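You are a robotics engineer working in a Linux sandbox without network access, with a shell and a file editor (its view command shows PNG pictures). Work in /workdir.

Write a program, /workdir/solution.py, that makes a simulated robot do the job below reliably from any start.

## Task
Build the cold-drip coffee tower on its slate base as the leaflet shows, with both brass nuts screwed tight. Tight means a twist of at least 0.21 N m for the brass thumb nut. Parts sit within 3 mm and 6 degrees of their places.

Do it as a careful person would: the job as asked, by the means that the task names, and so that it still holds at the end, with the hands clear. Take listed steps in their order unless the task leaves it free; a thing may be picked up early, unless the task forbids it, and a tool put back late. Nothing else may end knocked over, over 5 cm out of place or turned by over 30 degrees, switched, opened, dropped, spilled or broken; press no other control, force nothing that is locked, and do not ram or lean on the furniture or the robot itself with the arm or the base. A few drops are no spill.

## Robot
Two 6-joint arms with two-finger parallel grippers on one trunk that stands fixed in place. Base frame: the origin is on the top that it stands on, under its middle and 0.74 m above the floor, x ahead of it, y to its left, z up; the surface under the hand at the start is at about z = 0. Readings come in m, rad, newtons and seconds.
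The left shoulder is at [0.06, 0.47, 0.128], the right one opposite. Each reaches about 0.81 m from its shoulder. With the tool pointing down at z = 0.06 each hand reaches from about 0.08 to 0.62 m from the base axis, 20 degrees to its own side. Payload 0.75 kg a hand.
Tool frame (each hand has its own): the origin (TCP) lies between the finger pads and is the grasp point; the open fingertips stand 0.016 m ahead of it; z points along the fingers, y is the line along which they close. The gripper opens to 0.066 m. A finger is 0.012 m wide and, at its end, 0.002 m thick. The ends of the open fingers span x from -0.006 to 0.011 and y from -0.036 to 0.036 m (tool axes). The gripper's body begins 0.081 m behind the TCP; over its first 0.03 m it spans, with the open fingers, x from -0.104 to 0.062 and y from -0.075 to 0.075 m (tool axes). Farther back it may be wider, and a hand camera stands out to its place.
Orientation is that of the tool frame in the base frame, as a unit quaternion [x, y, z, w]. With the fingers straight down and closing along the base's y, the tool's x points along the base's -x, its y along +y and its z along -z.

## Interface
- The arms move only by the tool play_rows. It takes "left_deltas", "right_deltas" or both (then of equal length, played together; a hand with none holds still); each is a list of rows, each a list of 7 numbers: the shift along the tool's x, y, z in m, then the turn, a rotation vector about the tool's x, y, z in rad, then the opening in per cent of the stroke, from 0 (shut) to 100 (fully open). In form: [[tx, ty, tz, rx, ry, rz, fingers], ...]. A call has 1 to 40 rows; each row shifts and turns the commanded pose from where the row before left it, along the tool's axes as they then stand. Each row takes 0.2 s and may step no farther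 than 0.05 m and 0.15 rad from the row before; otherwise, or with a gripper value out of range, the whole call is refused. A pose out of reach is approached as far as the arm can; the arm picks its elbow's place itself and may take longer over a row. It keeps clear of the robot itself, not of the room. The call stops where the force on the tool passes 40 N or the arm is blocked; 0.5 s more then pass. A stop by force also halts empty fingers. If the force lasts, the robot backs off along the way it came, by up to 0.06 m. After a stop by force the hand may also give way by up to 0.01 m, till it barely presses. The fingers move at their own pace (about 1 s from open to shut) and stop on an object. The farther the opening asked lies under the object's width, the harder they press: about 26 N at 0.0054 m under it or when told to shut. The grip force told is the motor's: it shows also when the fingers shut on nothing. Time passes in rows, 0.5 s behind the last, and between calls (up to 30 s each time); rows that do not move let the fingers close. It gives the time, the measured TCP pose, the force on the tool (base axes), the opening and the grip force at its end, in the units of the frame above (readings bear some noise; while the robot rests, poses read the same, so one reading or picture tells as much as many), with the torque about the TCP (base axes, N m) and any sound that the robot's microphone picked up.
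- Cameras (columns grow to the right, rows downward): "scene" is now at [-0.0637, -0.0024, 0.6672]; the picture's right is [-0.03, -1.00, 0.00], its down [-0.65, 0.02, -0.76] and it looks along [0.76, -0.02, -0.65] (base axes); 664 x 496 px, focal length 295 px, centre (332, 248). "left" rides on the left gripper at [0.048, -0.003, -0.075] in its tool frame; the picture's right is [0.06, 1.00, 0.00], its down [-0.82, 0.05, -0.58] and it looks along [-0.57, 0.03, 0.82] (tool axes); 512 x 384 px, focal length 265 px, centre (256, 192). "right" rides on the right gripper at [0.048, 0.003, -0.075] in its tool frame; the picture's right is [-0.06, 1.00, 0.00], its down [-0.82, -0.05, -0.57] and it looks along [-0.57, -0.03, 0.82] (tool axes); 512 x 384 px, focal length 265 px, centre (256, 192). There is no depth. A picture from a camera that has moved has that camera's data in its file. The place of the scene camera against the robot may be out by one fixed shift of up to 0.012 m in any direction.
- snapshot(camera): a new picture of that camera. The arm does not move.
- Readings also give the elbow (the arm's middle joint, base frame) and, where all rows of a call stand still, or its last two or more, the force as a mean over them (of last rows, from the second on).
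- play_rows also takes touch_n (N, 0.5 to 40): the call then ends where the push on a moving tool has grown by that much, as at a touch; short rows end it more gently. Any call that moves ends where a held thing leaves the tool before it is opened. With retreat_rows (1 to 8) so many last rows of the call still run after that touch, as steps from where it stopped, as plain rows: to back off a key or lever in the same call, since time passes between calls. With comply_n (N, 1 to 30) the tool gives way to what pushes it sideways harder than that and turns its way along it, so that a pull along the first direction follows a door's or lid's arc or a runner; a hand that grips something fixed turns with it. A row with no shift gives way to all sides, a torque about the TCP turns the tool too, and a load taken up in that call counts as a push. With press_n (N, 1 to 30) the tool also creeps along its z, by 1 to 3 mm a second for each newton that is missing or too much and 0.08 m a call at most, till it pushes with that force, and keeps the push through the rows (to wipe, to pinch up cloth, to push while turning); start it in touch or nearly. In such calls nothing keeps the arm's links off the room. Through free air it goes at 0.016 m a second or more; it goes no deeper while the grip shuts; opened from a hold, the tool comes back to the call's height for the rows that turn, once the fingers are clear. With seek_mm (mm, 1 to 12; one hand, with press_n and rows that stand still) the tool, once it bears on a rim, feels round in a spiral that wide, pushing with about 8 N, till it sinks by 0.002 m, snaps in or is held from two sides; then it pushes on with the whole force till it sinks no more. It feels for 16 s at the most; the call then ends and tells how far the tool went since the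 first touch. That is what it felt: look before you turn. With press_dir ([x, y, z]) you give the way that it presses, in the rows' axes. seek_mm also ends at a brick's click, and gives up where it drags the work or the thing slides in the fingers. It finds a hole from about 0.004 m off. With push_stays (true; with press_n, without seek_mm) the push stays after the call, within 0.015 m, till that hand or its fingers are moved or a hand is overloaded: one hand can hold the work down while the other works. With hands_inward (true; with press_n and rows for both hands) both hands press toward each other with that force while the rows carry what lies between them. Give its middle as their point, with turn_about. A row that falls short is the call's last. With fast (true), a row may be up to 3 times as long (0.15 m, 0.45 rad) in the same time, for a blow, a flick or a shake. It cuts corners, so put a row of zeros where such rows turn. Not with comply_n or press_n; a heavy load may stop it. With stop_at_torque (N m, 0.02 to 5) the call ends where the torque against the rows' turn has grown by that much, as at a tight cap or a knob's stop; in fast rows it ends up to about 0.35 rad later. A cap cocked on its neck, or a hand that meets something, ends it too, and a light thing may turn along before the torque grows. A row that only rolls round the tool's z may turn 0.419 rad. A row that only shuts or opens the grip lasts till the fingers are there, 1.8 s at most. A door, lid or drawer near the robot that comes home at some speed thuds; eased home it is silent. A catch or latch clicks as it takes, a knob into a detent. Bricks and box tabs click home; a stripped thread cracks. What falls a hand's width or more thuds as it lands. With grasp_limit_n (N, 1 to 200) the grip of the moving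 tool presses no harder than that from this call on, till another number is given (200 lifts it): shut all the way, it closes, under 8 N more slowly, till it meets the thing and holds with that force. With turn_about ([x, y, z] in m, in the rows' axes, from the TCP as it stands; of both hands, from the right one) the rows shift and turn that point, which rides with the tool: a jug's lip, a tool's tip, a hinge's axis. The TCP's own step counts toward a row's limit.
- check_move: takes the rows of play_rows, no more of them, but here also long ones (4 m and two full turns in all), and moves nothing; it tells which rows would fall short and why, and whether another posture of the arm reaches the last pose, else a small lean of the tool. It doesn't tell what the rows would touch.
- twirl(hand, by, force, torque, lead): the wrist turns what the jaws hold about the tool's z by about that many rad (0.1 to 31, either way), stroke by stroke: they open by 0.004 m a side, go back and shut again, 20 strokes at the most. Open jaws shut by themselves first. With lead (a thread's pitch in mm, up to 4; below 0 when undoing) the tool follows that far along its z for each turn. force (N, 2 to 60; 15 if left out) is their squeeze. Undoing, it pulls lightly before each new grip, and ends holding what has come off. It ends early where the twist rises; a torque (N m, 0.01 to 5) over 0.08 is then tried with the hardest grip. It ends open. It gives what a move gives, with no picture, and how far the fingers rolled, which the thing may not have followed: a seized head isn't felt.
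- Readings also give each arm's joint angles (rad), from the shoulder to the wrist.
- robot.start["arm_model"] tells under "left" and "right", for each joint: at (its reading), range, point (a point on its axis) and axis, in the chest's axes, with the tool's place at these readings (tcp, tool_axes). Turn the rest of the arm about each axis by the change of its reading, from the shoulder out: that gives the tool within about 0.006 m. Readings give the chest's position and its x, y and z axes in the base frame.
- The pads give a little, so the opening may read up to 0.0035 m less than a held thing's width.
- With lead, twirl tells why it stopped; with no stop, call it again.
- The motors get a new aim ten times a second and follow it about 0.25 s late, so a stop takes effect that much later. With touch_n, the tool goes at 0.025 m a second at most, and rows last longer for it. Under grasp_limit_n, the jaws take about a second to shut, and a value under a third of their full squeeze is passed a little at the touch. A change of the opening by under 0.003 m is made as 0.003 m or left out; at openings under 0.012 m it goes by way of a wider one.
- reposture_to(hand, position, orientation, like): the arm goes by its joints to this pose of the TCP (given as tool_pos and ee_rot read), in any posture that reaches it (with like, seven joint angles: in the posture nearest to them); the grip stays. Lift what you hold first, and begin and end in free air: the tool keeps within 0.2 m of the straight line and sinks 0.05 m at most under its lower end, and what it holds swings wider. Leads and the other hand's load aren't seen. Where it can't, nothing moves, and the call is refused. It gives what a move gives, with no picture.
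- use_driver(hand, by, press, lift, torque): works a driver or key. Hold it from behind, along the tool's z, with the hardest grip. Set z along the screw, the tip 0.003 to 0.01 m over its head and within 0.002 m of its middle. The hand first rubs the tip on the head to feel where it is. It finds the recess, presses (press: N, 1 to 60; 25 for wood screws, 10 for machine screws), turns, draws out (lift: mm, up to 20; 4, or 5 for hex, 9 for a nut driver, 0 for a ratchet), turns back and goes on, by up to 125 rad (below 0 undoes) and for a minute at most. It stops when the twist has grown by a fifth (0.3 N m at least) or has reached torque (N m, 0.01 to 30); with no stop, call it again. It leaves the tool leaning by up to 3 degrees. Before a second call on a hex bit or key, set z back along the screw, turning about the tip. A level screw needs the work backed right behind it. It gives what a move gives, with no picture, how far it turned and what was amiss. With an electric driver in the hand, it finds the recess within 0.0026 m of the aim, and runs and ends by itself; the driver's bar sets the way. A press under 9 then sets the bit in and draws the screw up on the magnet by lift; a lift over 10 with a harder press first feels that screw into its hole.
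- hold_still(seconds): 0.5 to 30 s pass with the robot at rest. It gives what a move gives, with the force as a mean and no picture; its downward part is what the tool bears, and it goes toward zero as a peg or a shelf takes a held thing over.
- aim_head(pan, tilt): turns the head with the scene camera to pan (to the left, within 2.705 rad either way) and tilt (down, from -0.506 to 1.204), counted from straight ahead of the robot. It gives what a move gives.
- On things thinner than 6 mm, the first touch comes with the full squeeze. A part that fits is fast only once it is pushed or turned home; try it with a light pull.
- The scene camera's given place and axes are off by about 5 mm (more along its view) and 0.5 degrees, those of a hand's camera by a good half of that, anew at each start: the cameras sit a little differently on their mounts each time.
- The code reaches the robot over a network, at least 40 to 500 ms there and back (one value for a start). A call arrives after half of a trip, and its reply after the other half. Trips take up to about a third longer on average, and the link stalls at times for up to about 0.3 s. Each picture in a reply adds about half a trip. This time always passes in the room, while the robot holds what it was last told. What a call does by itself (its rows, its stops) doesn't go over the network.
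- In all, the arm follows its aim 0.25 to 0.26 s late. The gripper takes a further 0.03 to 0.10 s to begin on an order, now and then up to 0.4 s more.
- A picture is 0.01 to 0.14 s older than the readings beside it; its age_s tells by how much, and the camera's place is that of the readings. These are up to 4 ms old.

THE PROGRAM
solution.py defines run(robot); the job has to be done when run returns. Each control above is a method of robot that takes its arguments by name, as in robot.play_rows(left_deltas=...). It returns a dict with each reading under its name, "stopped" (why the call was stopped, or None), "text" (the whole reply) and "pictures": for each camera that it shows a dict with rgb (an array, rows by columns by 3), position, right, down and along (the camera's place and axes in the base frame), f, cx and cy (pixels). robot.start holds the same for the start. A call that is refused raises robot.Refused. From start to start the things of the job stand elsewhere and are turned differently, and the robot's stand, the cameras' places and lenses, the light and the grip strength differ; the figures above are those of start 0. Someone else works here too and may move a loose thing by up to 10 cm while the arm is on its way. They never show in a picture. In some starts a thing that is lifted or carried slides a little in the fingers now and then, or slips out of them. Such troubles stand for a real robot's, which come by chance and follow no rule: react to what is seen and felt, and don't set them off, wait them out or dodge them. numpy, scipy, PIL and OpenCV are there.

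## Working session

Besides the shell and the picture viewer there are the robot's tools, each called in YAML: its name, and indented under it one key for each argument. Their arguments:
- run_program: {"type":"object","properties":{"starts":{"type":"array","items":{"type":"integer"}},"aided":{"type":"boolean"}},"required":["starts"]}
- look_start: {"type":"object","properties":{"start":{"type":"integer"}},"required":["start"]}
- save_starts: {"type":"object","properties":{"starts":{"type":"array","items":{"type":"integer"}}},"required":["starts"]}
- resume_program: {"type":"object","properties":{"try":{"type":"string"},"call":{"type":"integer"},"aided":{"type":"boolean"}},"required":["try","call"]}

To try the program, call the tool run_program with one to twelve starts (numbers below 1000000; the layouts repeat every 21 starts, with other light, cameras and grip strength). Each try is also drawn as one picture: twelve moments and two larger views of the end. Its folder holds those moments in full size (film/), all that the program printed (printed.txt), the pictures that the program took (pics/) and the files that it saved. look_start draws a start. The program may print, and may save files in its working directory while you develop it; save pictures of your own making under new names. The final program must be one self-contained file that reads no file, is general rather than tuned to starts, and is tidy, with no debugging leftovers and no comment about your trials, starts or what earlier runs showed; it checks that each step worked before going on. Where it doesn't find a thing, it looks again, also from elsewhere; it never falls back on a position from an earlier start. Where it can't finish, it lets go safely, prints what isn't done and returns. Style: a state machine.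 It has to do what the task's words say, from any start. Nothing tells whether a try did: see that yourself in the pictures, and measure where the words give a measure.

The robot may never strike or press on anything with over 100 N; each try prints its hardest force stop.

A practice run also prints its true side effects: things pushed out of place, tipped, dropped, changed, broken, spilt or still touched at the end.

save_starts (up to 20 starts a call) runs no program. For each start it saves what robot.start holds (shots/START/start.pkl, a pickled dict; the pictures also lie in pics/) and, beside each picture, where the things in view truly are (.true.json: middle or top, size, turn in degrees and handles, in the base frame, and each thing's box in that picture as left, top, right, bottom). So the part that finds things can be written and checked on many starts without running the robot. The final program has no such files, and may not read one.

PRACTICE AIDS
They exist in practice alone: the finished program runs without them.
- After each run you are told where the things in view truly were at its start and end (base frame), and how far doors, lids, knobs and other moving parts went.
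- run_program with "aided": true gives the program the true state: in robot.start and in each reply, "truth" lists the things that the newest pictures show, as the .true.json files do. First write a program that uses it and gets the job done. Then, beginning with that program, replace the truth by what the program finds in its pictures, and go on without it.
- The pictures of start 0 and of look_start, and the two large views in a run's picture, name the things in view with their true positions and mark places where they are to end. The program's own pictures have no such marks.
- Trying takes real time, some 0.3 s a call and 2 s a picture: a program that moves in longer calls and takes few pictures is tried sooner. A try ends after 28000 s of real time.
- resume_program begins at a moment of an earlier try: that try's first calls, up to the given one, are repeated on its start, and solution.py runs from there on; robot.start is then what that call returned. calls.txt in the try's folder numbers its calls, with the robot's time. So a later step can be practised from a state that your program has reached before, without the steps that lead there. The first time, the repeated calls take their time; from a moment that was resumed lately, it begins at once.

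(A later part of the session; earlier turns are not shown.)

```bash
cd /workdir && cat src/30_fitting.py src/35_scene.py; cat fg.py
```

```text
# ---------------------------------------------------------------- edges in pictures

# Colours as log(red / green), log(blue / green) and log(green): their means and standard deviations.
PALETTE = {"table": ((0.25, -0.28, 4.82), (0.07, 0.08, 0.28)), "birch": ((0.13, -0.21, 5.05), (0.05, 0.07, 0.25)),
           "shade": ((0.2, -0.3, 4.1), (0.08, 0.12, 0.5)), "slate": ((0.03, -0.03, 4.6), (0.05, 0.06, 0.35)),
           "cherry": ((0.45, -0.24, 4.55), (0.09, 0.07, 0.35)), "amber": ((0.38, -0.57, 4.56), (0.08, 0.11, 0.22)),
           "china": ((0.03, -0.07, 5.32), (0.045, 0.055, 0.13)), "glass": ((-0.01, -0.08, 5.0), (0.05, 0.06, 0.18)),
           "steel": ((0.07, -0.09, 4.5), (0.06, 0.08, 0.5)), "black": ((0.06, -0.05, 4.1), (0.06, 0.07, 0.4)),
           "brass": ((0.32, -0.7, 4.4), (0.12, 0.2, 0.55)), "blue": ((-0.2, 0.12, 4.7), (0.09, 0.08, 0.22))}


class View:
    """One picture, prepared for finding edges. Solids are given to it in the camera's frame."""
    TONES = np.array([[0.33, 0.34, 0.33], [1.3, -1.3, 0], [0.55, 0.55, -1.1]], np.float32)
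    CLEAR_EDGE = 0.025

    def __init__(self, picture, camera):
        self.rgb, self.camera, self.screens = picture["rgb"], camera, []
        self.focal = picture["f"]
        self.centre = np.array([picture["cx"], picture["cy"]]) - 0.5
        self.size = np.array(self.rgb.shape[1::-1])
        smooth = cv2.GaussianBlur(self.rgb.astype(np.float32), (0, 0), 0.7)
        self.light = cv2.GaussianBlur(smooth.mean(2), (0, 0), 4) + 25
        self.slopes = [cv2.Sobel(smooth @ self.TONES.T, cv2.CV_32F, dx, 1 - dx, scale=1 / 8) for dx in (1, 0)]

    def project(self, points):
        return points[..., :2] / np.maximum(points[..., 2:], 1e-3) * self.focal + self.centre

    def contains(self, points, border=3):
        pixels = self.project(points)
        return (points[:, 2] > 0.015) & (pixels > border).all(1) & (pixels < self.size - 1 - border).all(1)

    @staticmethod
    def squareness(gx, gy, nx, ny, strictness=0.7):
        across = np.sqrt(np.square(gx * nx + gy * ny).sum(2))
        along = np.sqrt(np.square(gx * ny - gy * nx).sum(2))
        return np.maximum(across - strictness * along, 0)

    def edge_strength(self, pixels, normals):
        """How clearly an edge runs square to the normals at these pixels (samples by places)."""
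        grid = pixels.astype(np.float32)
        gx, gy = (cv2.remap(slope, grid, None, cv2.INTER_LINEAR) for slope in self.slopes)
        nx, ny = (normals[:, k, None, None].astype(np.float32) for k in (0, 1))
        light = cv2.remap(self.light, grid, None, cv2.INTER_LINEAR, borderMode=cv2.BORDER_REPLICATE)
        return self.squareness(gx, gy, nx, ny) / light.mean(1, keepdims=True)

    @cached_property
    def tints(self):
        """For each pixel, how likely each colour of the palette is beside the likeliest."""
        red, green, blue = np.log(cv2.GaussianBlur(self.rgb.astype(np.float32), (0, 0), 0.7) + 10).transpose(2, 0, 1)
        shades = np.dstack([red - green, blue - green, green])
        odds = np.dstack([(1 + np.square((shades - mean) / doubt).sum(2) / 8) ** -5.5 / np.prod(doubt)
                          for mean, doubt in np.float32(list(PALETTE.values()))])
        return np.float16(cv2.GaussianBlur(odds / np.maximum(odds.max(2, keepdims=True), 1), (0, 0), 1.5))

    def tint_at(self, points, colours):
        cols, rows = np.round(self.project(points)).astype(int).T
        return self.tints[rows, cols][:, [name in colours.split() for name in PALETTE]].max(1).astype(float)

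    @cached_property
    def edge_maps(self):
        """For eight directions of the normal, how clear an edge lies near each pixel."""
        maps = []
        for angle in np.arange(8, dtype=np.float32) * np.float32(np.pi / 8):
            strength = np.square(self.squareness(*self.slopes, np.cos(angle), np.sin(angle), 1.8) / self.light)
            clear = strength / (cv2.dilate(strength, np.ones((3, 3))) + self.CLEAR_EDGE ** 2)
            maps.append((cv2.GaussianBlur(cv2.dilate(clear, np.ones((3, 3))), (0, 0), 0.9) * 255).astype(np.uint8))
        return np.pad(maps, ((0, 0), (SLIDE_LIMIT, SLIDE_LIMIT), (SLIDE_LIMIT, SLIDE_LIMIT)))

    def best_slide(self, pixels, normals, lengths, reach):
        """The shift, up to reach pixels, that lays most of these edge samples on edges, and that share."""
        reach = int(min(reach, SLIDE_LIMIT))
        corners = np.round(np.clip(pixels, 0, self.size - 1)).astype(int) + SLIDE_LIMIT - reach
        side = 2 * reach + 1
        scores = np.zeros((side, side), np.float32)
        for (col, row), direction, length in zip(corners, eighths(normals), lengths.astype(np.float32)):
            scores += self.edge_maps[direction, row:row + side, col:col + side] * length
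        span = np.square(np.arange(-reach, reach + 1) / reach)
        scores = (scores + 1) * (1 - 0.05 * np.add.outer(span, span))
        row, col = np.unravel_index(scores.argmax(), scores.shape)
        return np.array([col, row]) - reach, scores[row, col] / 255 / (lengths.sum() + 10)


SLIDE_LIMIT = 48


def eighths(normals):
    return np.round(np.arctan2(normals[:, 1], normals[:, 0]) / (np.pi / 8)).astype(int) % 8


def unhidden(points, screens):
    """Indices of the points (camera's frame) that none of the screens (solid, pose) stands before."""
    keep = np.arange(len(points))
    for solid, pose in screens:
        back = inverse(pose)
        keep = keep[~solid.hides(carry(back, points[keep]), back[:3, 3], solid.halo)]
    return keep


class Trace:
    """The edges of a solid that show in a view."""

    def __init__(self, view, solid, pose, screens=()):
        self.view = view
        eye = inverse(pose)[:3, 3]
        edges, border = solid.outline(eye)
        points = carry(pose, edges[:, :3])
        keep = np.flatnonzero(view.contains(points))
        keep = keep[~solid.hides(edges[keep, :3], eye)]
        keep = keep[unhidden(points[keep], screens)]
        self.edges, self.border = edges[keep], border[keep]
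        self.place(pose)

    def place(self, pose):
        self.points = carry(pose, self.edges[:, :3])
        self.pixels = self.view.project(self.points)
        reach = self.edges[:, 3:6] @ pose[:3, :3].T * self.edges[:, 12:]
        run = self.view.project(self.points + reach) - self.pixels
        self.lengths = np.minimum(np.linalg.norm(run, axis=1), 8) * np.where(self.border, 1, 0.6)
        self.normals = unit(run)[:, ::-1] * (1, -1)

    def peaks(self, reach):
        """Offsets and weights of the edges found along each sample's normal."""
        steps = np.arange(-reach - 1, reach + 2, dtype=float)
        if not len(self.edges):
            return np.zeros((0, len(steps) - 2)), np.zeros((0, len(steps) - 2))
        places = self.pixels[:, None] + self.normals[:, None] * steps[:, None]
        strength = self.view.edge_strength(places, self.normals)
        before, here, after = strength[:, :-2], strength[:, 1:-1], strength[:, 2:]
        peak = (here > before) & (here >= after)
        offsets = steps[1:-1] + np.where(peak, 0.5 * (after - before) / (2 * here - before - after + 1e-9), 0)
        return offsets, peak * here ** 2 / (here ** 2 + View.CLEAR_EDGE ** 2)

    def met_at(self, shifts):
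        """For each shift in the camera's frame, about how much of the traced length then lies on edges."""
        ways = eighths(self.normals)
        every = np.bincount(ways, minlength=8) // 14 + 1
        some = np.concatenate([np.flatnonzero(ways == way)[::every[way]] for way in range(8)])
        pixels = self.view.project(np.float32(self.points[some]) + np.float32(shifts[:, None]))
        cols, rows = (np.clip(pixels, -1, self.view.size) + SLIDE_LIMIT + 0.5).astype(int).transpose(2, 0, 1)
        return self.view.edge_maps[ways[some], rows, cols] @ (self.lengths * every[ways])[some] / 255

    def gearing(self):
        """Pixels along the normal for each unit of shift and turn in the camera's frame."""
        depth = self.points[:, 2:]
        push = np.column_stack([self.normals, -(self.normals * self.points[:, :2] / depth).sum(1)])
        push *= self.view.focal / depth
        return np.hstack([push, np.cross(self.points, push)])

    @property
    def length(self):
        return float(self.lengths.sum())

    @cached_property
    def support(self):
        """The share of the traced length that has an edge on it."""
        offsets, weights = self.peaks(2)
        found = (weights * np.exp(-0.5 * (offsets / 1.1) ** 2)).max(1, initial=0)
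        return float(found @ self.lengths / (self.length + 5))


# ---------------------------------------------------------------- the scene: a Kalman filter over a tree of frames

def adjoint(axes, origin):
    """Takes a shift and a turn about origin, given in these axes, to a twist about the outer origin."""
    matrix = np.zeros((6, 6))
    matrix[:3, :3] = matrix[3:, 3:] = axes
    matrix[:3, 3:] = np.cross(origin, axes.T).T
    return matrix


class Body:
    """A frame that hangs on a parent. With a slot, six unknowns shift and turn it in the parent's axes."""

    def __init__(self, parent=None, local=None, solid=None):
        self.parent, self.solid, self.slot = parent, solid, None
        self.local = np.eye(4) if local is None else local

    @property
    def outer(self):
        return np.eye(4) if self.parent is None else self.parent.pose

    @property
    def pose(self):
        return self.outer @ self.local

    @property
    def centre(self):
        return carry(self.pose, self.solid.centre)

    def lineage(self):
        return [self] + (self.parent.lineage() if self.parent else [])

    def twists(self):
        return adjoint(self.outer[:3, :3], self.pose[:3, 3])

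    def correct(self, step):
        self.local = nudged(self.local, step)


class Linkage(Body):
    """An arm's joints. Its unknowns (local) are what the true angles have over the read ones."""

    def __init__(self, parent):
        super().__init__(parent, np.zeros(6))
        self.angles = np.zeros(6)

    def frames(self, angles):
        outer = self.outer
        return [outer @ link for link in link_frames(angles + self.local)]

    @property
    def pose(self):
        return self.frames(self.angles)[-1]

    def twists(self):
        return joint_twists(self.frames(self.angles))

    def correct(self, step):
        self.local = self.local + step


class Scene:
    """All bodies with unknowns and their joint covariance; pictures pull them into place."""
    SHARP = 0.7

    def __init__(self):
        self.bodies = []
        self.covariance = np.zeros((0, 0))

    def add(self, body, doubt):
        body.slot = np.arange(6) + len(self.covariance)
        self.bodies.append(body)
        self.covariance = np.pad(self.covariance, (0, 6))
        self.loosen(body, doubt)
        return body

    def loosen(self, body, doubt):
        self.covariance[body.slot, body.slot] += np.square(doubt)

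    def put(self, body, parent, pose, doubt):
        """Hangs a body on a parent at this pose and forgets what was known about it."""
        body.parent = parent
        body.local = inverse(body.outer) @ pose
        self.covariance[body.slot] = 0
        self.covariance[:, body.slot] = 0
        self.loosen(body, doubt)

    def memory(self):
        return [(body.parent, body.local) for body in self.bodies], self.covariance.copy()

    def recall(self, memory):
        for body, (parent, local) in zip(self.bodies, memory[0]):
            body.parent, body.local = parent, local
        self.covariance = memory[1].copy()

    @staticmethod
    def traces(views, bodies, others=()):
        """For each view and body, the edges that show past the view's screens and all the other bodies."""
        poses = {body: body.pose for body in (*bodies, *others)}
        found = {}
        for view in views:
            back = inverse(view.camera.pose)
            placed = {body: back @ pose for body, pose in poses.items()}
            centres = np.array([carry(pose, body.solid.centre) for body, pose in placed.items()])
            ranges, radii = np.linalg.norm(centres, axis=1), np.array([body.solid.radius for body in placed])
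            widths = np.where(radii < ranges, np.arcsin(np.minimum(radii / ranges, 1)), np.pi)
            for k, body in enumerate(bodies):
                apart = np.arccos(np.clip(unit(centres) @ unit(centres[k]), -1, 1))
                before = (apart < widths + widths[k]) & (ranges - radii < ranges[k] + radii[k])
                screens = [(other.solid, pose) for (other, pose), near in zip(placed.items(), before)
                           if near and other is not body]
                found[view, body] = Trace(view, body.solid, placed[body], view.screens + screens)
        return found

    def gearing(self, traces):
        """The unknowns that move the traces, and the pixels that each moves each sample by."""
        chains = {(view, body): [(link, 1) for link in body.lineage()] + [(link, -1) for link in view.camera.lineage()]
                  for view, body in traces}
        used = {link for chain in chains.values() for link, _ in chain}
        twists = {link: link.twists() for link in self.bodies if link in used}
        backs = {view: inverse(view.camera.pose) for view in {view for view, _ in traces}}
        rows = []
        for (view, body), trace in traces.items():
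            motion = np.zeros((6, len(self.covariance)))
            for link, sign in chains[view, body]:
                if link in twists:
                    motion[:, link.slot] += sign * twists[link]
            rows.append(trace.gearing() @ (adjoint(backs[view][:3, :3], backs[view][:3, 3]) @ motion))
        active = np.concatenate([link.slot for link in twists])
        return active, np.vstack(rows)[:, active]

    def correct(self, step):
        for body in self.bodies:
            if step[body.slot].any():
                body.correct(step[body.slot])

    def guess(self, number):
        """A correction as large as the present doubts allow: none for number 0, then in opposite pairs."""
        if not number:
            return np.zeros(len(self.covariance))
        variances, axes = np.linalg.eigh(self.covariance)
        draw = np.random.default_rng((number + 1) // 2).standard_normal(len(variances))
        return (-1) ** number * axes @ (np.sqrt(variances.clip(0)) * draw) * self.covariance.any(0)

    def fit(self, views, bodies, others=(), slide=0, rolls=(0,), reaches=(7, 4, 2), guess=0):
        """Lays the bodies' edges on the pictures', starting from a guess, and returns the traces.

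        With slide, each picture is first searched that many pixels round, at these rolls.
        """
        total = self.guess(guess)
        self.correct(total)
        for reach in (0,) * bool(slide) + tuple(reaches):
            traces = self.traces(views, bodies, others)
            active, gearing = self.gearing(traces)
            prior = self.covariance[np.ix_(active, active)]
            lengths = np.concatenate([trace.lengths for trace in traces.values()])
            if reach:
                offsets, weights = map(np.vstack, zip(*(trace.peaks(reach + 2) for trace in traces.values())))
                doubt = np.sqrt(((gearing @ prior) * gearing).sum(1).clip(0) + self.SHARP ** 2)
                blurs = [np.minimum(doubt, blur) for blur in np.geomspace(reach / 2, max(reach / 5, self.SHARP), 5)]
            else:
                offsets, weights, blurs = self.slid(views, traces, slide, rolls)[:, None], 1.0, [lengths * 0 + 3]
            change = np.zeros(len(active))
            for blur in blurs:
                miss = (offsets - (gearing @ change)[:, None]) / blur[:, None] * bool(reach)
                belief = weights * np.exp(-0.5 * miss ** 2)
                sure = belief.sum(1)
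                targets = (belief * offsets).sum(1) / (sure + 1e-9) + gearing @ total[active]
                weighted = gearing.T * (sure / (sure + 0.2) * lengths / 10 / blur ** 2)
                information = weighted @ gearing
                system = np.eye(len(active)) + information @ prior
                pull = np.linalg.solve(system, weighted @ targets)
                change = prior @ pull - total[active]
            step = self.covariance[:, active] @ pull - total
            self.correct(step)
            total += step
        gained = self.covariance[:, active] @ np.linalg.solve(system, information) @ self.covariance[active]
        self.covariance -= (gained + gained.T) / 2
        for (view, body), trace in traces.items():
            trace.place(inverse(view.camera.pose) @ body.pose)
        return traces

    @staticmethod
    def slid(views, traces, reach, rolls):
        """Each sample's move along its normal under the best roll and shift of its whole picture."""
        moves = []
        for view in views:
            own = [trace for (seen_in, _), trace in traces.items() if seen_in is view]
            pixels, normals = np.vstack([t.pixels for t in own]), np.vstack([t.normals for t in own])
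            lengths = np.concatenate([t.lengths for t in own])
            middle = lengths @ pixels / (lengths.sum() + 1e-9)
            options = []
            for roll in rolls:
                spin = rot_z(roll * DEG)[:2, :2]
                rolled = (pixels - middle) @ spin + middle
                shift, score = view.best_slide(rolled, normals @ spin, lengths, reach)
                options.append((score, ((rolled + shift - pixels) * normals).sum(1)))
            moves.append(max(options, key=lambda option: option[0])[1])
        return np.concatenate(moves)


# finger fit robustness on first survey pictures
from rp import *
import harness,json
harness.overlay=lambda *a:None; harness.log=lambda *a:None
os.chdir('/tmp/rp')
for run,s in eval(sys.argv[1]):
  rb=Replay(run,s)
  for side in (0,1):
    out=[]
    for k in range(6):
        rb.i=0; b=Bench(rb); H.bench=b; arm=b.arms[side]; m0=arm.camera.local.copy()
        if k: arm.camera.correct(np.random.default_rng(k+s).standard_normal(6)*spread(3,0))
        v=arm.view(); sh=b.fit_widely(v,list(arm.fingers.values()),9,slide=25)
        out.append('%.2f'%sh)
        if not k: d=step_between(m0,arm.camera.local)/spread(1,1)
    print(run,s,arm.side,d,*out,flush=True)
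```

```bash
cd /workdir && cat runs/036_start64/printed.txt; wc -l runs/036_start64/calls.txt; sed -n 296,372p runs/036_start64/calls.txt | cut -c1-110 | awk '{printf "%s | ", $0; if(NR%2==0) print ""}' | cut -c1-230
```

```text
The post is in place.
The post is in place.
The carafe is in place.
TAKE: a straight move leaves the arm's reach
The funnel is in place.
The wide shelf is in place.
The beaker is in place.
The sieve is in place.
The spreader is in place.
The narrow shelf is in place.
The nut is in place.
The nut is in place.
The dripper is in place.
The globe is in place.
The stopper is in place.
The tower is built.
1022 runs/036_start64/calls.txt
296 979.5 s play_rows | 297 980.9 s play_rows | 
298 989.0 s play_rows | 299 989.4 s snapshot | 
300 992.6 s play_rows | 301 992.9 s snapshot | 
302 995.2 s play_rows | 303 997.3 s play_rows | 
304 998.6 s play_rows | 305 1000.2 s play_rows | 
306 1003.5 s play_rows | 307 1003.9 s snapshot | 
308 1013.1 s play_rows | 309 1013.4 s snapshot | 
310 1017.5 s play_rows | 311 1017.9 s snapshot | 
312 1021.4 s play_rows | 313 1024.0 s play_rows | 
314 1026.7 s play_rows | 315 1029.4 s play_rows | 
316 1032.1 s play_rows | 317 1034.8 s play_rows | 
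318 1037.4 s play_rows | 319 1040.1 s play_rows | 
320 1042.8 s play_rows | 321 1045.5 s play_rows | 
322 1048.1 s play_rows | 323 1050.8 s play_rows | 
324 1053.5 s play_rows | 325 1056.1 s play_rows | 
326 1058.8 s play_rows | 327 1061.5 s play_rows | 
328 1064.1 s play_rows | 329 1070.2 s play_rows | 
330 1071.5 s play_rows | 331 1073.1 s play_rows | 
332 1077.0 s play_rows | 333 1077.3 s snapshot | 
334 1088.3 s play_rows | 335 1091.5 s play_rows | 
336 1100.5 s play_rows | 337 1103.3 s play_rows | 
338 1103.7 s snapshot | 339 1106.7 s play_rows | 
340 1107.1 s snapshot | 341 1109.4 s play_rows | 
342 1111.4 s play_rows | 343 1112.7 s play_rows | 
344 1114.4 s play_rows | 345 1117.6 s play_rows | 
346 1118.0 s snapshot | 347 1126.9 s play_rows | 
348 1127.3 s snapshot | 349 1131.3 s play_rows | 
350 1131.7 s snapshot | 351 1134.9 s play_rows | 
352 1137.5 s play_rows | 353 1140.2 s play_rows | 
354 1142.9 s play_rows | 355 1145.6 s play_rows | 
356 1148.2 s play_rows | 357 1150.9 s play_rows | 
358 1153.6 s play_rows | 359 1156.2 s play_rows | 
360 1158.9 s play_rows | 361 1160.2 s play_rows | 
362 1161.8 s play_rows | 363 1165.7 s play_rows | 
364 1166.1 s snapshot | 365 1174.2 s play_rows | 
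366 1174.6 s snapshot | 367 1177.6 s play_rows | 
368 1178.0 s snapshot | 369 1180.2 s play_rows | 
370 1182.1 s play_rows | 371 1183.4 s play_rows | 
372 1185.2 s play_rows | 
```

```bash
cd /workdir && cat src/40_arm.py src/38_finding.py
```

```text
# ---------------------------------------------------------------- one arm

class Setback(Exception):
    """A step did not go as planned."""


def camera_pose(picture):
    left, _, right = np.linalg.svd(np.column_stack([picture["right"], picture["down"], picture["along"]]))
    return frame(picture["position"], left @ right)


class Arm:
    """Moves one hand in true coordinates. The scene learns how these differ from the readings.

    Friction leaves each joint short of its aim, so the aim leads by that much in the way the joint moves.
    Every row also trembles a little, which eases the friction: many short rows land best.
    """
    DRAG = np.array([2.5, 14.0, 8.0, 3.5, 3.5, 3.5]) / 1000
    TREMBLE = spread(0.5, 0.12)
    EASE = np.array([4.0, 0.6, 4.0, 8.0, 8.0, 8.0]) / 1000
    STIFFNESS = np.array([50, 265, 200, 60, 100, 8])
    WAIST_LEAD = 0.105  # with much more, the arm counts as blocked

    def __init__(self, robot, side, scene):
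        self.robot, self.side, self.scene = robot, side, scene
        self.shoulder = scene.add(Body(None, frame(SHOULDERS[side])), spread(5, (0.4, 0.4, 0)))
        self.joints = scene.add(Linkage(self.shoulder), np.array([1.0, 0.6, 0.6, 3.5, 2.5, 3.5]) * DEG)
        self.tool = scene.add(Body(self.joints, solid=GRIPPER), spread(0, 0))
        self.fingers = {side: Body(self.tool, solid=solid) for side, solid in FINGERS.items()}
        self.read(robot.start)
        mount = inverse(self.pose) @ camera_pose(robot.start["pictures"][side])
        self.camera = scene.add(Body(self.tool, mount), spread(2.5, 0.25))
        self.grasp = scene.add(Body(self.tool, frame(PAD)), spread(0, 0))
        self.load = None
        self.aim = self.goal = self.angles
        self.aim_doubt = 2.0
        self.opening = FULL_OPEN

    def read(self, reply):
        self.reply = reply
        angles = np.delete(reply[self.side + "_joint angles"], 2) * JOINT_SIGNS[self.side]
        frames = link_frames(angles)
        point = frames[-1][:3, 3]
        gearing = jacobian(frames, point)[:3]
        miss = reply[self.side + "_tool_pos"] - SHOULDERS[self.side] - point
        self.joints.angles = angles + gearing.T @ np.linalg.solve(gearing @ gearing.T + 0.01 * np.eye(3), miss)
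        self.width = reply[self.side + "_gripper_width"]
        self.press = reply[self.side + "_force"][2]
        for side, body in self.fingers.items():
            body.local = frame((0, side * self.width / 2, 0))

    @property
    def angles(self):
        return self.joints.angles

    @property
    def pose(self):
        return self.tool.pose

    def limbs(self):
        return [self.tool, *self.fingers.values(), Body(None, self.joints.frames(self.angles)[2], FOREARM_HULL)]

    def solve(self, pose, spare=-JOINT_RESERVE):
        """The joint readings that go with a true tool pose, or None without that much room to the limits."""
        angles = joint_angles(inverse(self.shoulder.local) @ pose @ inverse(self.tool.local))
        if angles is None:
            return None
        angles = angles - self.joints.local
        return angles if (angles > JOINT_LOW + spare).all() and (angles < JOINT_HIGH - spare).all() else None

    def straight(self, start, end, step):
        """Joint readings along a straight line, without its start; None where it leaves the arm's reach."""
        change = step_between(start, end)
        count = max(1, int(np.ceil(max(norm(change[:3]), 0.2 * norm(change[3:])) / step)))
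        path = [self.solve(nudged(start, change * (k + 1) / count)) for k in range(count)]
        return None if any(angles is None for angles in path) else path

    def play(self, rows, **options):
        """Plays rows and tells whether they all ran."""
        for first in range(0, len(rows), 40):
            self.read(self.robot.play_rows(**{self.side + "_deltas": rows[first:first + 40]}, **options))
            if self.reply["stopped"] or "out of reach" in self.reply["text"]:
                return False
        return True

    def rows_between(self, start, end):
        before, after = link_frames(start)[-1], link_frames(end)[-1]
        change = inverse(before) @ after
        shift, spin = change[:3, 3], turn_vector(change[:3, :3])
        if norm(shift) > 0.048 or norm(spin) > 0.145:
            middle = (start + end) / 2
            return self.rows_between(start, middle) + self.rows_between(middle, end)
        return [[*map(float, shift), *map(float, spin), float(100 * self.opening / FULL_OPEN)]]

    def command(self, aims, **options):
        """Takes the aim through these joint angles and lets the arm come to rest. False tells of a stop on torque."""
        aims = [self.aim, *aims, aims[-1]]
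        done = self.play([row for pair in zip(aims, aims[1:]) for row in self.rows_between(*pair)], **options)
        self.aim = aims[-1] if done else self.angles
        if self.load and self.width < EMPTY:
            raise Setback(f"the {self.load.kind.name} has slipped out of the hand")
        if not done and "torque" not in str(self.reply["stopped"]):
            raise Setback(f"the {self.side} arm fell short: {self.reply['stopped'] or 'out of reach'}")
        return done

    def lead(self, angles, change):
        frames = link_frames(angles)
        tremble = np.linalg.norm(np.linalg.pinv(jacobian(frames, frames[-1][:3, 3])) * self.TREMBLE, axis=1)
        return np.sign(change) * np.maximum(0, self.DRAG - 0.42 * tremble * np.log1p(tremble / (np.abs(change) + 1e-9)))

    def follow(self, path, free=True, **options):
        """Goes through joint readings, a row each, and slows down at the end."""
        path = [self.angles, *path]
        while stride(path[-2], path[-1]) > 3 * MM:
            path.insert(-1, (path[-2] + path[-1]) / 2)
        self.goal = path[-1]
        self.aim_doubt = min(2.0, self.aim_doubt + 0.1 + stride(self.angles, self.goal) / (70 * MM))
        done = self.command([end + self.lead(end, end - start) for start, end in zip(path, path[1:])], **options)
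        if done and free:
            self.learn()
        return done

    def learn(self):
        """Puts a share of the last move's miss down to the aim lying elsewhere than thought."""
        self.aim_doubt /= 1 + self.aim_doubt
        self.aim = self.aim + self.aim_doubt * (self.angles - self.goal)

    def line(self, pose, step):
        path = self.straight(self.pose, pose, step)
        if path is None:
            raise Setback("a straight move leaves the arm's reach")
        return path

    def glide(self, pose, step=8 * MM):
        self.follow(self.line(pose, step))

    def trace(self, poses, **options):
        """Takes the tool through these poses while it works on something."""
        path = [self.solve(pose) for pose in poses]
        if any(angles is None for angles in path):
            raise Setback("a path leaves the arm's reach")
        return self.follow(path, free=False, **options)

    def shove(self, shift, press):
        """Moves on by a shift with the push that the arm has built up, and bears down more nearly with that force."""
        lift = jacobian(self.joints.frames(self.angles), self.pose[:3, 3])[2] * (self.press - press) / self.STIFFNESS
        aims = self.line(shifted(self.pose, shift), 3 * MM) + (self.aim - self.angles + 0.5 * lift)
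        aims[:, 0] = np.clip(aims[:, 0], self.angles[0] - self.WAIST_LEAD, self.angles[0] + self.WAIST_LEAD)
        self.command(list(aims))

    def relax(self):
        """Takes any push off the arm."""
        if (np.abs(self.aim - self.angles) > np.maximum(self.DRAG, 0.008))[:3].any():
            count = 2 + int(stride(self.aim, self.angles) / (20 * MM))
            self.command(list(np.linspace(self.aim, self.angles, count)[1:]))

    def miss(self, pose, tip):
        """The step that would bring a point in the tool's frame to where it lies with the tool at that pose."""
        return step_between(self.pose @ frame(tip), pose @ frame(tip))

    def nudge(self, pose, tip, free=True):
        """One small move toward a pose. It spares the shoulder, which has most friction."""
        gearing = jacobian(self.joints.frames(self.angles), carry(self.pose, tip))
        eased = gearing.T * np.square(self.EASE)[:, None]
        change = eased @ np.linalg.solve(gearing @ eased + np.diag(spread(0.1, 0.15) ** 2), self.miss(pose, tip))
        self.follow(np.linspace(self.angles, self.angles + change, 9)[1:], free)

    def settle(self, pose, tip=(0, 0, 0), within=0.7 * MM):
        for _ in range(5):
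            miss = self.miss(pose, tip)
            if norm(miss[:2]) < within and abs(miss[2]) < within + 0.6 * MM and norm(miss[3:]) < 1.2 * DEG:
                break
            self.nudge(pose, tip)

    def grip(self, opening):
        self.relax()
        self.opening = min(opening, FULL_OPEN)
        self.command([self.aim] * 2)

    def unsettle(self, mm):
        """Doubts the calibration by about that many millimetres more."""
        self.scene.loosen(self.shoulder, spread(mm, 0.1 * mm))
        self.scene.loosen(self.joints, np.full(6, 0.13 * mm * DEG))

    def view(self):
        """A new picture. The hand's small stray from its calibration is unknown again."""
        reply = self.robot.snapshot(camera=self.side)
        self.scene.put(self.tool, self.joints, self.joints.pose, spread(0.35, 0.08))
        self.unsettle(0.1)
        return View(reply["pictures"][self.side], self.camera)


# ---------------------------------------------------------------- finding things

def lattice(*ranges):
    return np.stack(np.meshgrid(*ranges, indexing="ij"), -1).reshape(-1, len(ranges))


def directions(count):
    """Turns that point z evenly all round, the first straight up and the last straight down."""
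    return [rot_z(2.4 * k) @ rot_y(np.arccos(up)) for k, up in enumerate(np.linspace(1, -1, count))]


class Thing(Body):
    def __init__(self, kind, pose=None):
        super().__init__(None, pose, kind.solid)
        self.kind = kind

    @property
    def yaw(self):
        """The heading of its long side as it lies at rest."""
        return heading(self.pose[:3, :3] @ self.kind.rest[0])

    def covers(self, point):
        return self.solid.hull.distance(carry(inverse(self.pose), [point]))[0] < 2 * MM

    def overlaps(self, other):
        return self.covers(other.centre) or other.covers(self.centre)


def best(pairs, count=1):
    return sorted(pairs, key=lambda pair: -pair[0])[:count]


def support(traces):
    return sum(trace.support * trace.length for trace in traces) / (sum(trace.length for trace in traces) + 20)


class Search:
    """Finds things in views whose cameras are known: colour proposes spots and edges settle the pose."""
    CELL = 5 * MM
    XS, YS = np.arange(0.1, 0.8, CELL), np.arange(-0.66, 0.66, CELL)
    SURE, LIKELY, FAINT = 0.52, 0.4, 0.3

    def __init__(self, views, known):
        self.views, self.known = views, list(known)
        self.backs = {view: inverse(view.camera.pose) for view in views}
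        self.layers = {}

    def screens(self, view):
        return view.screens + [(body.solid, self.backs[view] @ body.pose) for body in self.known]

    def sights(self, view, points):
        """The indices of the points that show in a view, and these points in its camera's frame."""
        points = carry(self.backs[view], points)
        seen = np.flatnonzero(view.contains(points))
        seen = seen[unhidden(points[seen], self.screens(view))]
        return seen, points[seen]

    def layer(self, height, colours):
        """A map of how well the views agree on these colours at that height."""
        grid = lattice(self.XS, self.YS, [height])
        if height not in self.layers:
            self.layers[height] = {view: self.sights(view, grid) for view in self.views}
        votes, counts = np.zeros((2, len(grid)), np.float32)
        for view, (seen, points) in self.layers[height].items():
            votes[seen] += np.sqrt(view.tint_at(points, colours))
            counts[seen] += 1
        return np.square(votes / (counts + 0.6)).reshape(len(self.XS), -1)

    def footprint(self, kind, yaw):
        """A filter that is positive on a level cut through the part and negative in a band round it."""
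        solid, half = kind.solid, int(kind.solid.radius / self.CELL) + 4
        span = np.arange(-half, half + 1) * self.CELL
        cut = lattice(span, span, [0]) @ rot_z(yaw) @ kind.rest + solid.centre
        outside = (solid.hull if kind.round else solid).distance(cut).reshape(len(span), -1)
        inner = np.clip(0.5 - outside / self.CELL, 0, 1).astype(np.float32)
        band = cv2.dilate(inner, np.ones((5, 5))) - inner
        return inner / inner.sum() - band / band.sum()

    def spots(self, kind):
        """The places (centre, yaw) on the table where the kind's colour stands out in its shape, the clearest first."""
        heights = np.arange(12, 73, 12) * MM
        yaws = [0.0] if kind.round else np.arange(0, np.pi, 3 * DEG)
        filters = [self.footprint(kind, yaw) for yaw in yaws]
        scores, levels, turns = np.zeros((3, len(self.XS), len(self.YS)))
        for height in heights:
            layer = self.layer(height, kind.colours)
            for k, shape in enumerate(filters):
                score = cv2.filter2D(layer, -1, shape, borderType=cv2.BORDER_REPLICATE)
                better = score > scores
                scores[better], levels[better], turns[better] = score[better], height, k
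        scores *= np.minimum(cv2.GaussianBlur(self.layer(heights[0], "table birch"), (0, 0), 8) / 0.3, 1)
        while scores.max() > 0.04:
            x, y = np.unravel_index(scores.argmax(), scores.shape)
            yield np.array([self.XS[x], self.YS[y], levels[x, y]]), yaws[int(turns[x, y])]
            taken = np.zeros(scores.shape, np.uint8)
            taken[x, y] = 1
            scores *= taken + cv2.dilate(taken, (filters[int(turns[x, y])] != 0).astype(np.uint8)) == 0

    def footing(self, thing):
        """Near 1 if the thing stands on something, and less if it floats, sinks in or is upside down."""
        points = carry(thing.pose, thing.solid.skin(6 * MM))
        gaps = [other.solid.distance(carry(inverse(other.pose), points)).min() for other in self.known
                if norm(other.centre - thing.centre) < other.solid.radius + thing.solid.radius]
        return 0.55 + 0.05 * thing.pose[2, 2] + 0.4 * np.exp(-(min([points[:, 2].min(), *gaps]) / (7 * MM)) ** 2)

    def fill(self, thing):
        """How much of what shows of the thing has its colour."""
        tints, skin = [], thing.solid.skin(6 * MM)
        for view in self.views:
            front = skin[~thing.solid.hides(skin, inverse(self.backs[view] @ thing.pose)[:3, 3])]
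            tints += list(view.tint_at(self.sights(view, carry(thing.pose, front))[1], thing.kind.colours))
        return sum(tints) / (len(tints) + 5)

    def best_offset(self, views, kind, pose, offsets):
        """The share of edges that is met at the best of these offsets from a pose, and the thing there."""
        met, length = np.zeros(len(offsets)), 30.0
        for view, screens in views.items():
            trace = Trace(view, kind.solid, self.backs[view] @ pose, screens)
            met += trace.met_at(offsets @ self.backs[view][:3, :3].T)
            length += trace.length
        return met.max() / length, Thing(kind, shifted(pose, offsets[met.argmax()]))

    def refined(self, thing):
        kind, scene = thing.kind, Scene()
        doubt = spread(3, 10 if kind.round else 3) if kind.sink else spread((4, 4, 0), (0, 0, 2))
        middle = scene.add(Body(None, thing.pose @ frame(kind.solid.centre)), doubt)
        body = Body(middle, frame(-kind.solid.centre), kind.solid)
        return support(scene.fit(self.views, [body], self.known, reaches=(5, 3, 2)).values()), Thing(kind, body.pose)

    def judged(self, thing):
        """The merit of a part, from its edges, footing and colour, and the part moved to where it fits best."""
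        share, thing = self.refined(thing)
        return share * self.footing(thing) * self.fill(thing) ** 0.3, thing

    def tries(self, kind, poses, offsets):
        """The best offset for each pose, in the nearest few views."""
        views, centre = {}, carry(poses[0], kind.solid.centre) + offsets.mean(0)
        rim = centre + np.array(directions(30))[:, :, 2] * kind.solid.radius * 0.8
        for view in sorted(self.views, key=lambda view: norm(carry(self.backs[view], centre))):
            points = carry(self.backs[view], rim)
            points = points[view.contains(points)]
            screens = [screen for screen in self.screens(view) if len(unhidden(points, [screen])) < len(points)]
            if len(unhidden(points, screens)) > 6 and len(views) < 4:
                views[view] = screens
        return [self.best_offset(views, kind, pose, offsets) for pose in poses]

    def settle(self, kind, poses, offsets):
        """The merit and the part for what the views bear out best. The first and last poses are always tried out."""
        tries = self.tries(kind, poses, offsets)
        likely = best([(share * self.footing(thing), thing) for share, thing in best(tries[1:-1], 30)], 5)
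        return best([self.judged(thing) for _, thing in [tries[0], tries[-1], *likely]])[0]

    def examine(self, kind, centre, yaw, thorough):
        """The merit and the part near a centre. A thorough search also tries it on top of other things."""
        if kind.round:
            attitudes, along, across = directions(100), 18, 18
        else:
            attitudes, along, across = [rot_z(yaw + k * DEG + flip) @ kind.rest
                                        for k in range(-10, 11) for flip in (0, np.pi)], 60, 15
        poses, found = [kind.solid.standing(centre, axes) for axes in attitudes], []
        for lifts in (range(0, 9 if kind.round else 17, 4), range(12, 45, 4))[:1 + thorough]:
            offsets = lattice(range(-along, along + 1, 3), range(-across, across + 1, 3), lifts) @ rot_z(yaw).T
            found.append(self.settle(kind, poses, offsets * MM))
            if found[-1][0] > self.SURE:
                break
        return best(found)[0]

    def near(self, part):
        """The merit and the part if it has only tipped, sunk or risen from where it was."""
        kind, tilts = part.kind, np.arange(-3, 4) * (15 if part.kind.round else 4) * DEG
        poses = [frame(part.centre, turn(tilt)) @ frame(-part.centre) @ part.pose
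                 for tilt in lattice(tilts, tilts, [0])]
        across, rise = np.arange(-12, 13, 3) * MM, kind.sink + 12 * MM
        return self.settle(kind, [part.pose, *poses], lattice(across, across, np.arange(-rise, rise, 3 * MM)))

    def parts(self, kinds, thorough):
        """The best pairs of merit and thing for these kinds, no two in one place."""
        found, sure, chosen = [], [], []
        known = [thing for thing in self.known if thing.kind.round]
        for kind in sorted(set(kinds), key=lambda kind: -kind.solid.radius):
            spots = (spot for spot in self.spots(kind) if not any(thing.covers(spot[0]) for thing in sure + known))
            for centre, yaw in islice(spots, 12 if thorough else 5):
                found.append(self.examine(kind, centre, yaw, thorough))
                sure += [thing for merit, thing in found[-1:] if merit > self.SURE]
                if sum(thing.kind is kind for thing in sure) == kinds.count(kind):
                    break
        lacking = list(kinds)
        for merit, thing in sorted(found, key=lambda pair: -pair[0] * min(pair[1].solid.radius, 28 * MM) ** 0.4):
            if thing.kind in lacking and not any(thing.overlaps(other) for _, other in chosen):
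                lacking.remove(thing.kind)
                chosen.append((merit, thing))
        return chosen

    def sweep(self, kind):
        """The support and the thing for one of the big things that lie flat, by its edges alone."""
        xs, ys, yaws = GROUNDS[kind.name]
        offsets = lattice(np.arange(*xs, self.CELL), np.arange(*ys, self.CELL), [kind.solid.centre[2]])
        middle = offsets.mean(0)
        poses = [kind.solid.standing(middle, rot_z(yaw * DEG)) for yaw in np.arange(*yaws, 0.4 / kind.solid.radius)]
        return best([self.refined(thing) for _, thing in best(self.tries(kind, poses, offsets - middle), 4)])[0]


# Where the big things are looked for: ranges of x, y and yaw in degrees.
GROUNDS = {"leaflet": ((0.1, 0.3), (-0.22, 0.22), (55, 125)), "base": ((0.33, 0.69), (-0.26, 0.26), (0, 180)),
           "frame board": ((0.33, 0.67), (-0.58, -0.1), (50, 130)),
           "glassware board": ((0.33, 0.67), (0.1, 0.58), (50, 130))}
```

resume_program:
  try: "036_start64"
  call: 333
  aided: true

```text
start 64: the program ran to its end; ended at 1078 s after 1 calls; force stops 0; side effects: none; picture: runs/042_start64/film.png
truly, at the start (base frame, m): slate tower base middle [0.509, -0.001, 0.013], turned -63.0 degrees; cherry post middle [0.541, -0.436, 0.026], turned 104.0 degrees; cherry post middle [0.529, -0.387, 0.026], turned 104.0 degrees; wide tower shelf middle [0.519, -0.317, 0.021], turned -166.0 degrees; narrow tower shelf middle [0.499, -0.24, 0.021], turned -166.0 degrees; amber glass carafe middle [0.413, 0.163, 0.04], turned -106.0 degrees; china funnel middle [0.66, -0.005, 0.015], turned 147.0 degrees; glass brewing beaker middle [0.437, 0.266, 0.032], turned 92.0 degrees; steel coffee sieve middle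 [0.527, 0.269, 0.029], turned 92.0 degrees; drip spreader middle [0.616, 0.174, 0.022], turned 92.0 degrees; brass dripper middle [0.524, 0.367, 0.031], turned 92.0 degrees; blue water globe middle [0.432, 0.39, 0.042], turned -73.0 degrees; cherry globe stopper middle [0.609, 0.37, 0.022], turned 92.0 degrees; brass thumb nut middle [0.613, 0.242, 0.017], turned 92.0 degrees; brass thumb nut middle [0.6, 0.292, 0.017], turned 55.0 degrees; coffee tower leaflet middle [0.217, -0.026, 0.133], turned 92.0 degrees
truly, at the end (base frame, m): slate tower base middle [0.461, -0.063, 0.013], turned 4.0 degrees; cherry post middle [0.526, -0.058, 0.119], turned 4.0 degrees; cherry post middle [0.396, -0.067, 0.119], turned 4.0 degrees; wide tower shelf middle [0.461, -0.062, 0.132], turned -176.0 degrees; narrow tower shelf middle [0.499, -0.24, 0.021], turned -166.0 degrees; amber glass carafe middle [0.46, -0.062, 0.052], turned -120.0 degrees; china funnel middle [0.46, -0.062, 0.083], turned 92.0 degrees; glass brewing beaker middle [0.437, 0.266, 0.032], turned 92.0 degrees; steel coffee sieve middle [0.527, 0.269, 0.029], turned 92.0 degrees; drip spreader middle [0.616, 0.174, 0.022], turned 92.0 degrees; brass dripper middle [0.524, 0.367, 0.031], turned 92.0 degrees; blue water globe middle [0.432, 0.39, 0.042], turned -73.0 degrees; cherry globe stopper middle [0.609, 0.37, 0.022], turned 92.0 degrees; brass thumb nut middle [0.613, 0.242, 0.017], turned 92.0 degrees; brass thumb nut middle [0.6, 0.292, 0.017], turned 55.0 degrees; coffee tower leaflet middle [0.217, -0.026, 0.133], turned 92.0 degrees
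[('carafe', [0.46, -0.062, 0.052], 0), ('funnel', [0.46, -0.062, 0.083], 0)] [3.9, 3.1, 1.6] [-0.742, -0.183, 0.0, 1.489, 0.058, 1.859, -0.108]
```

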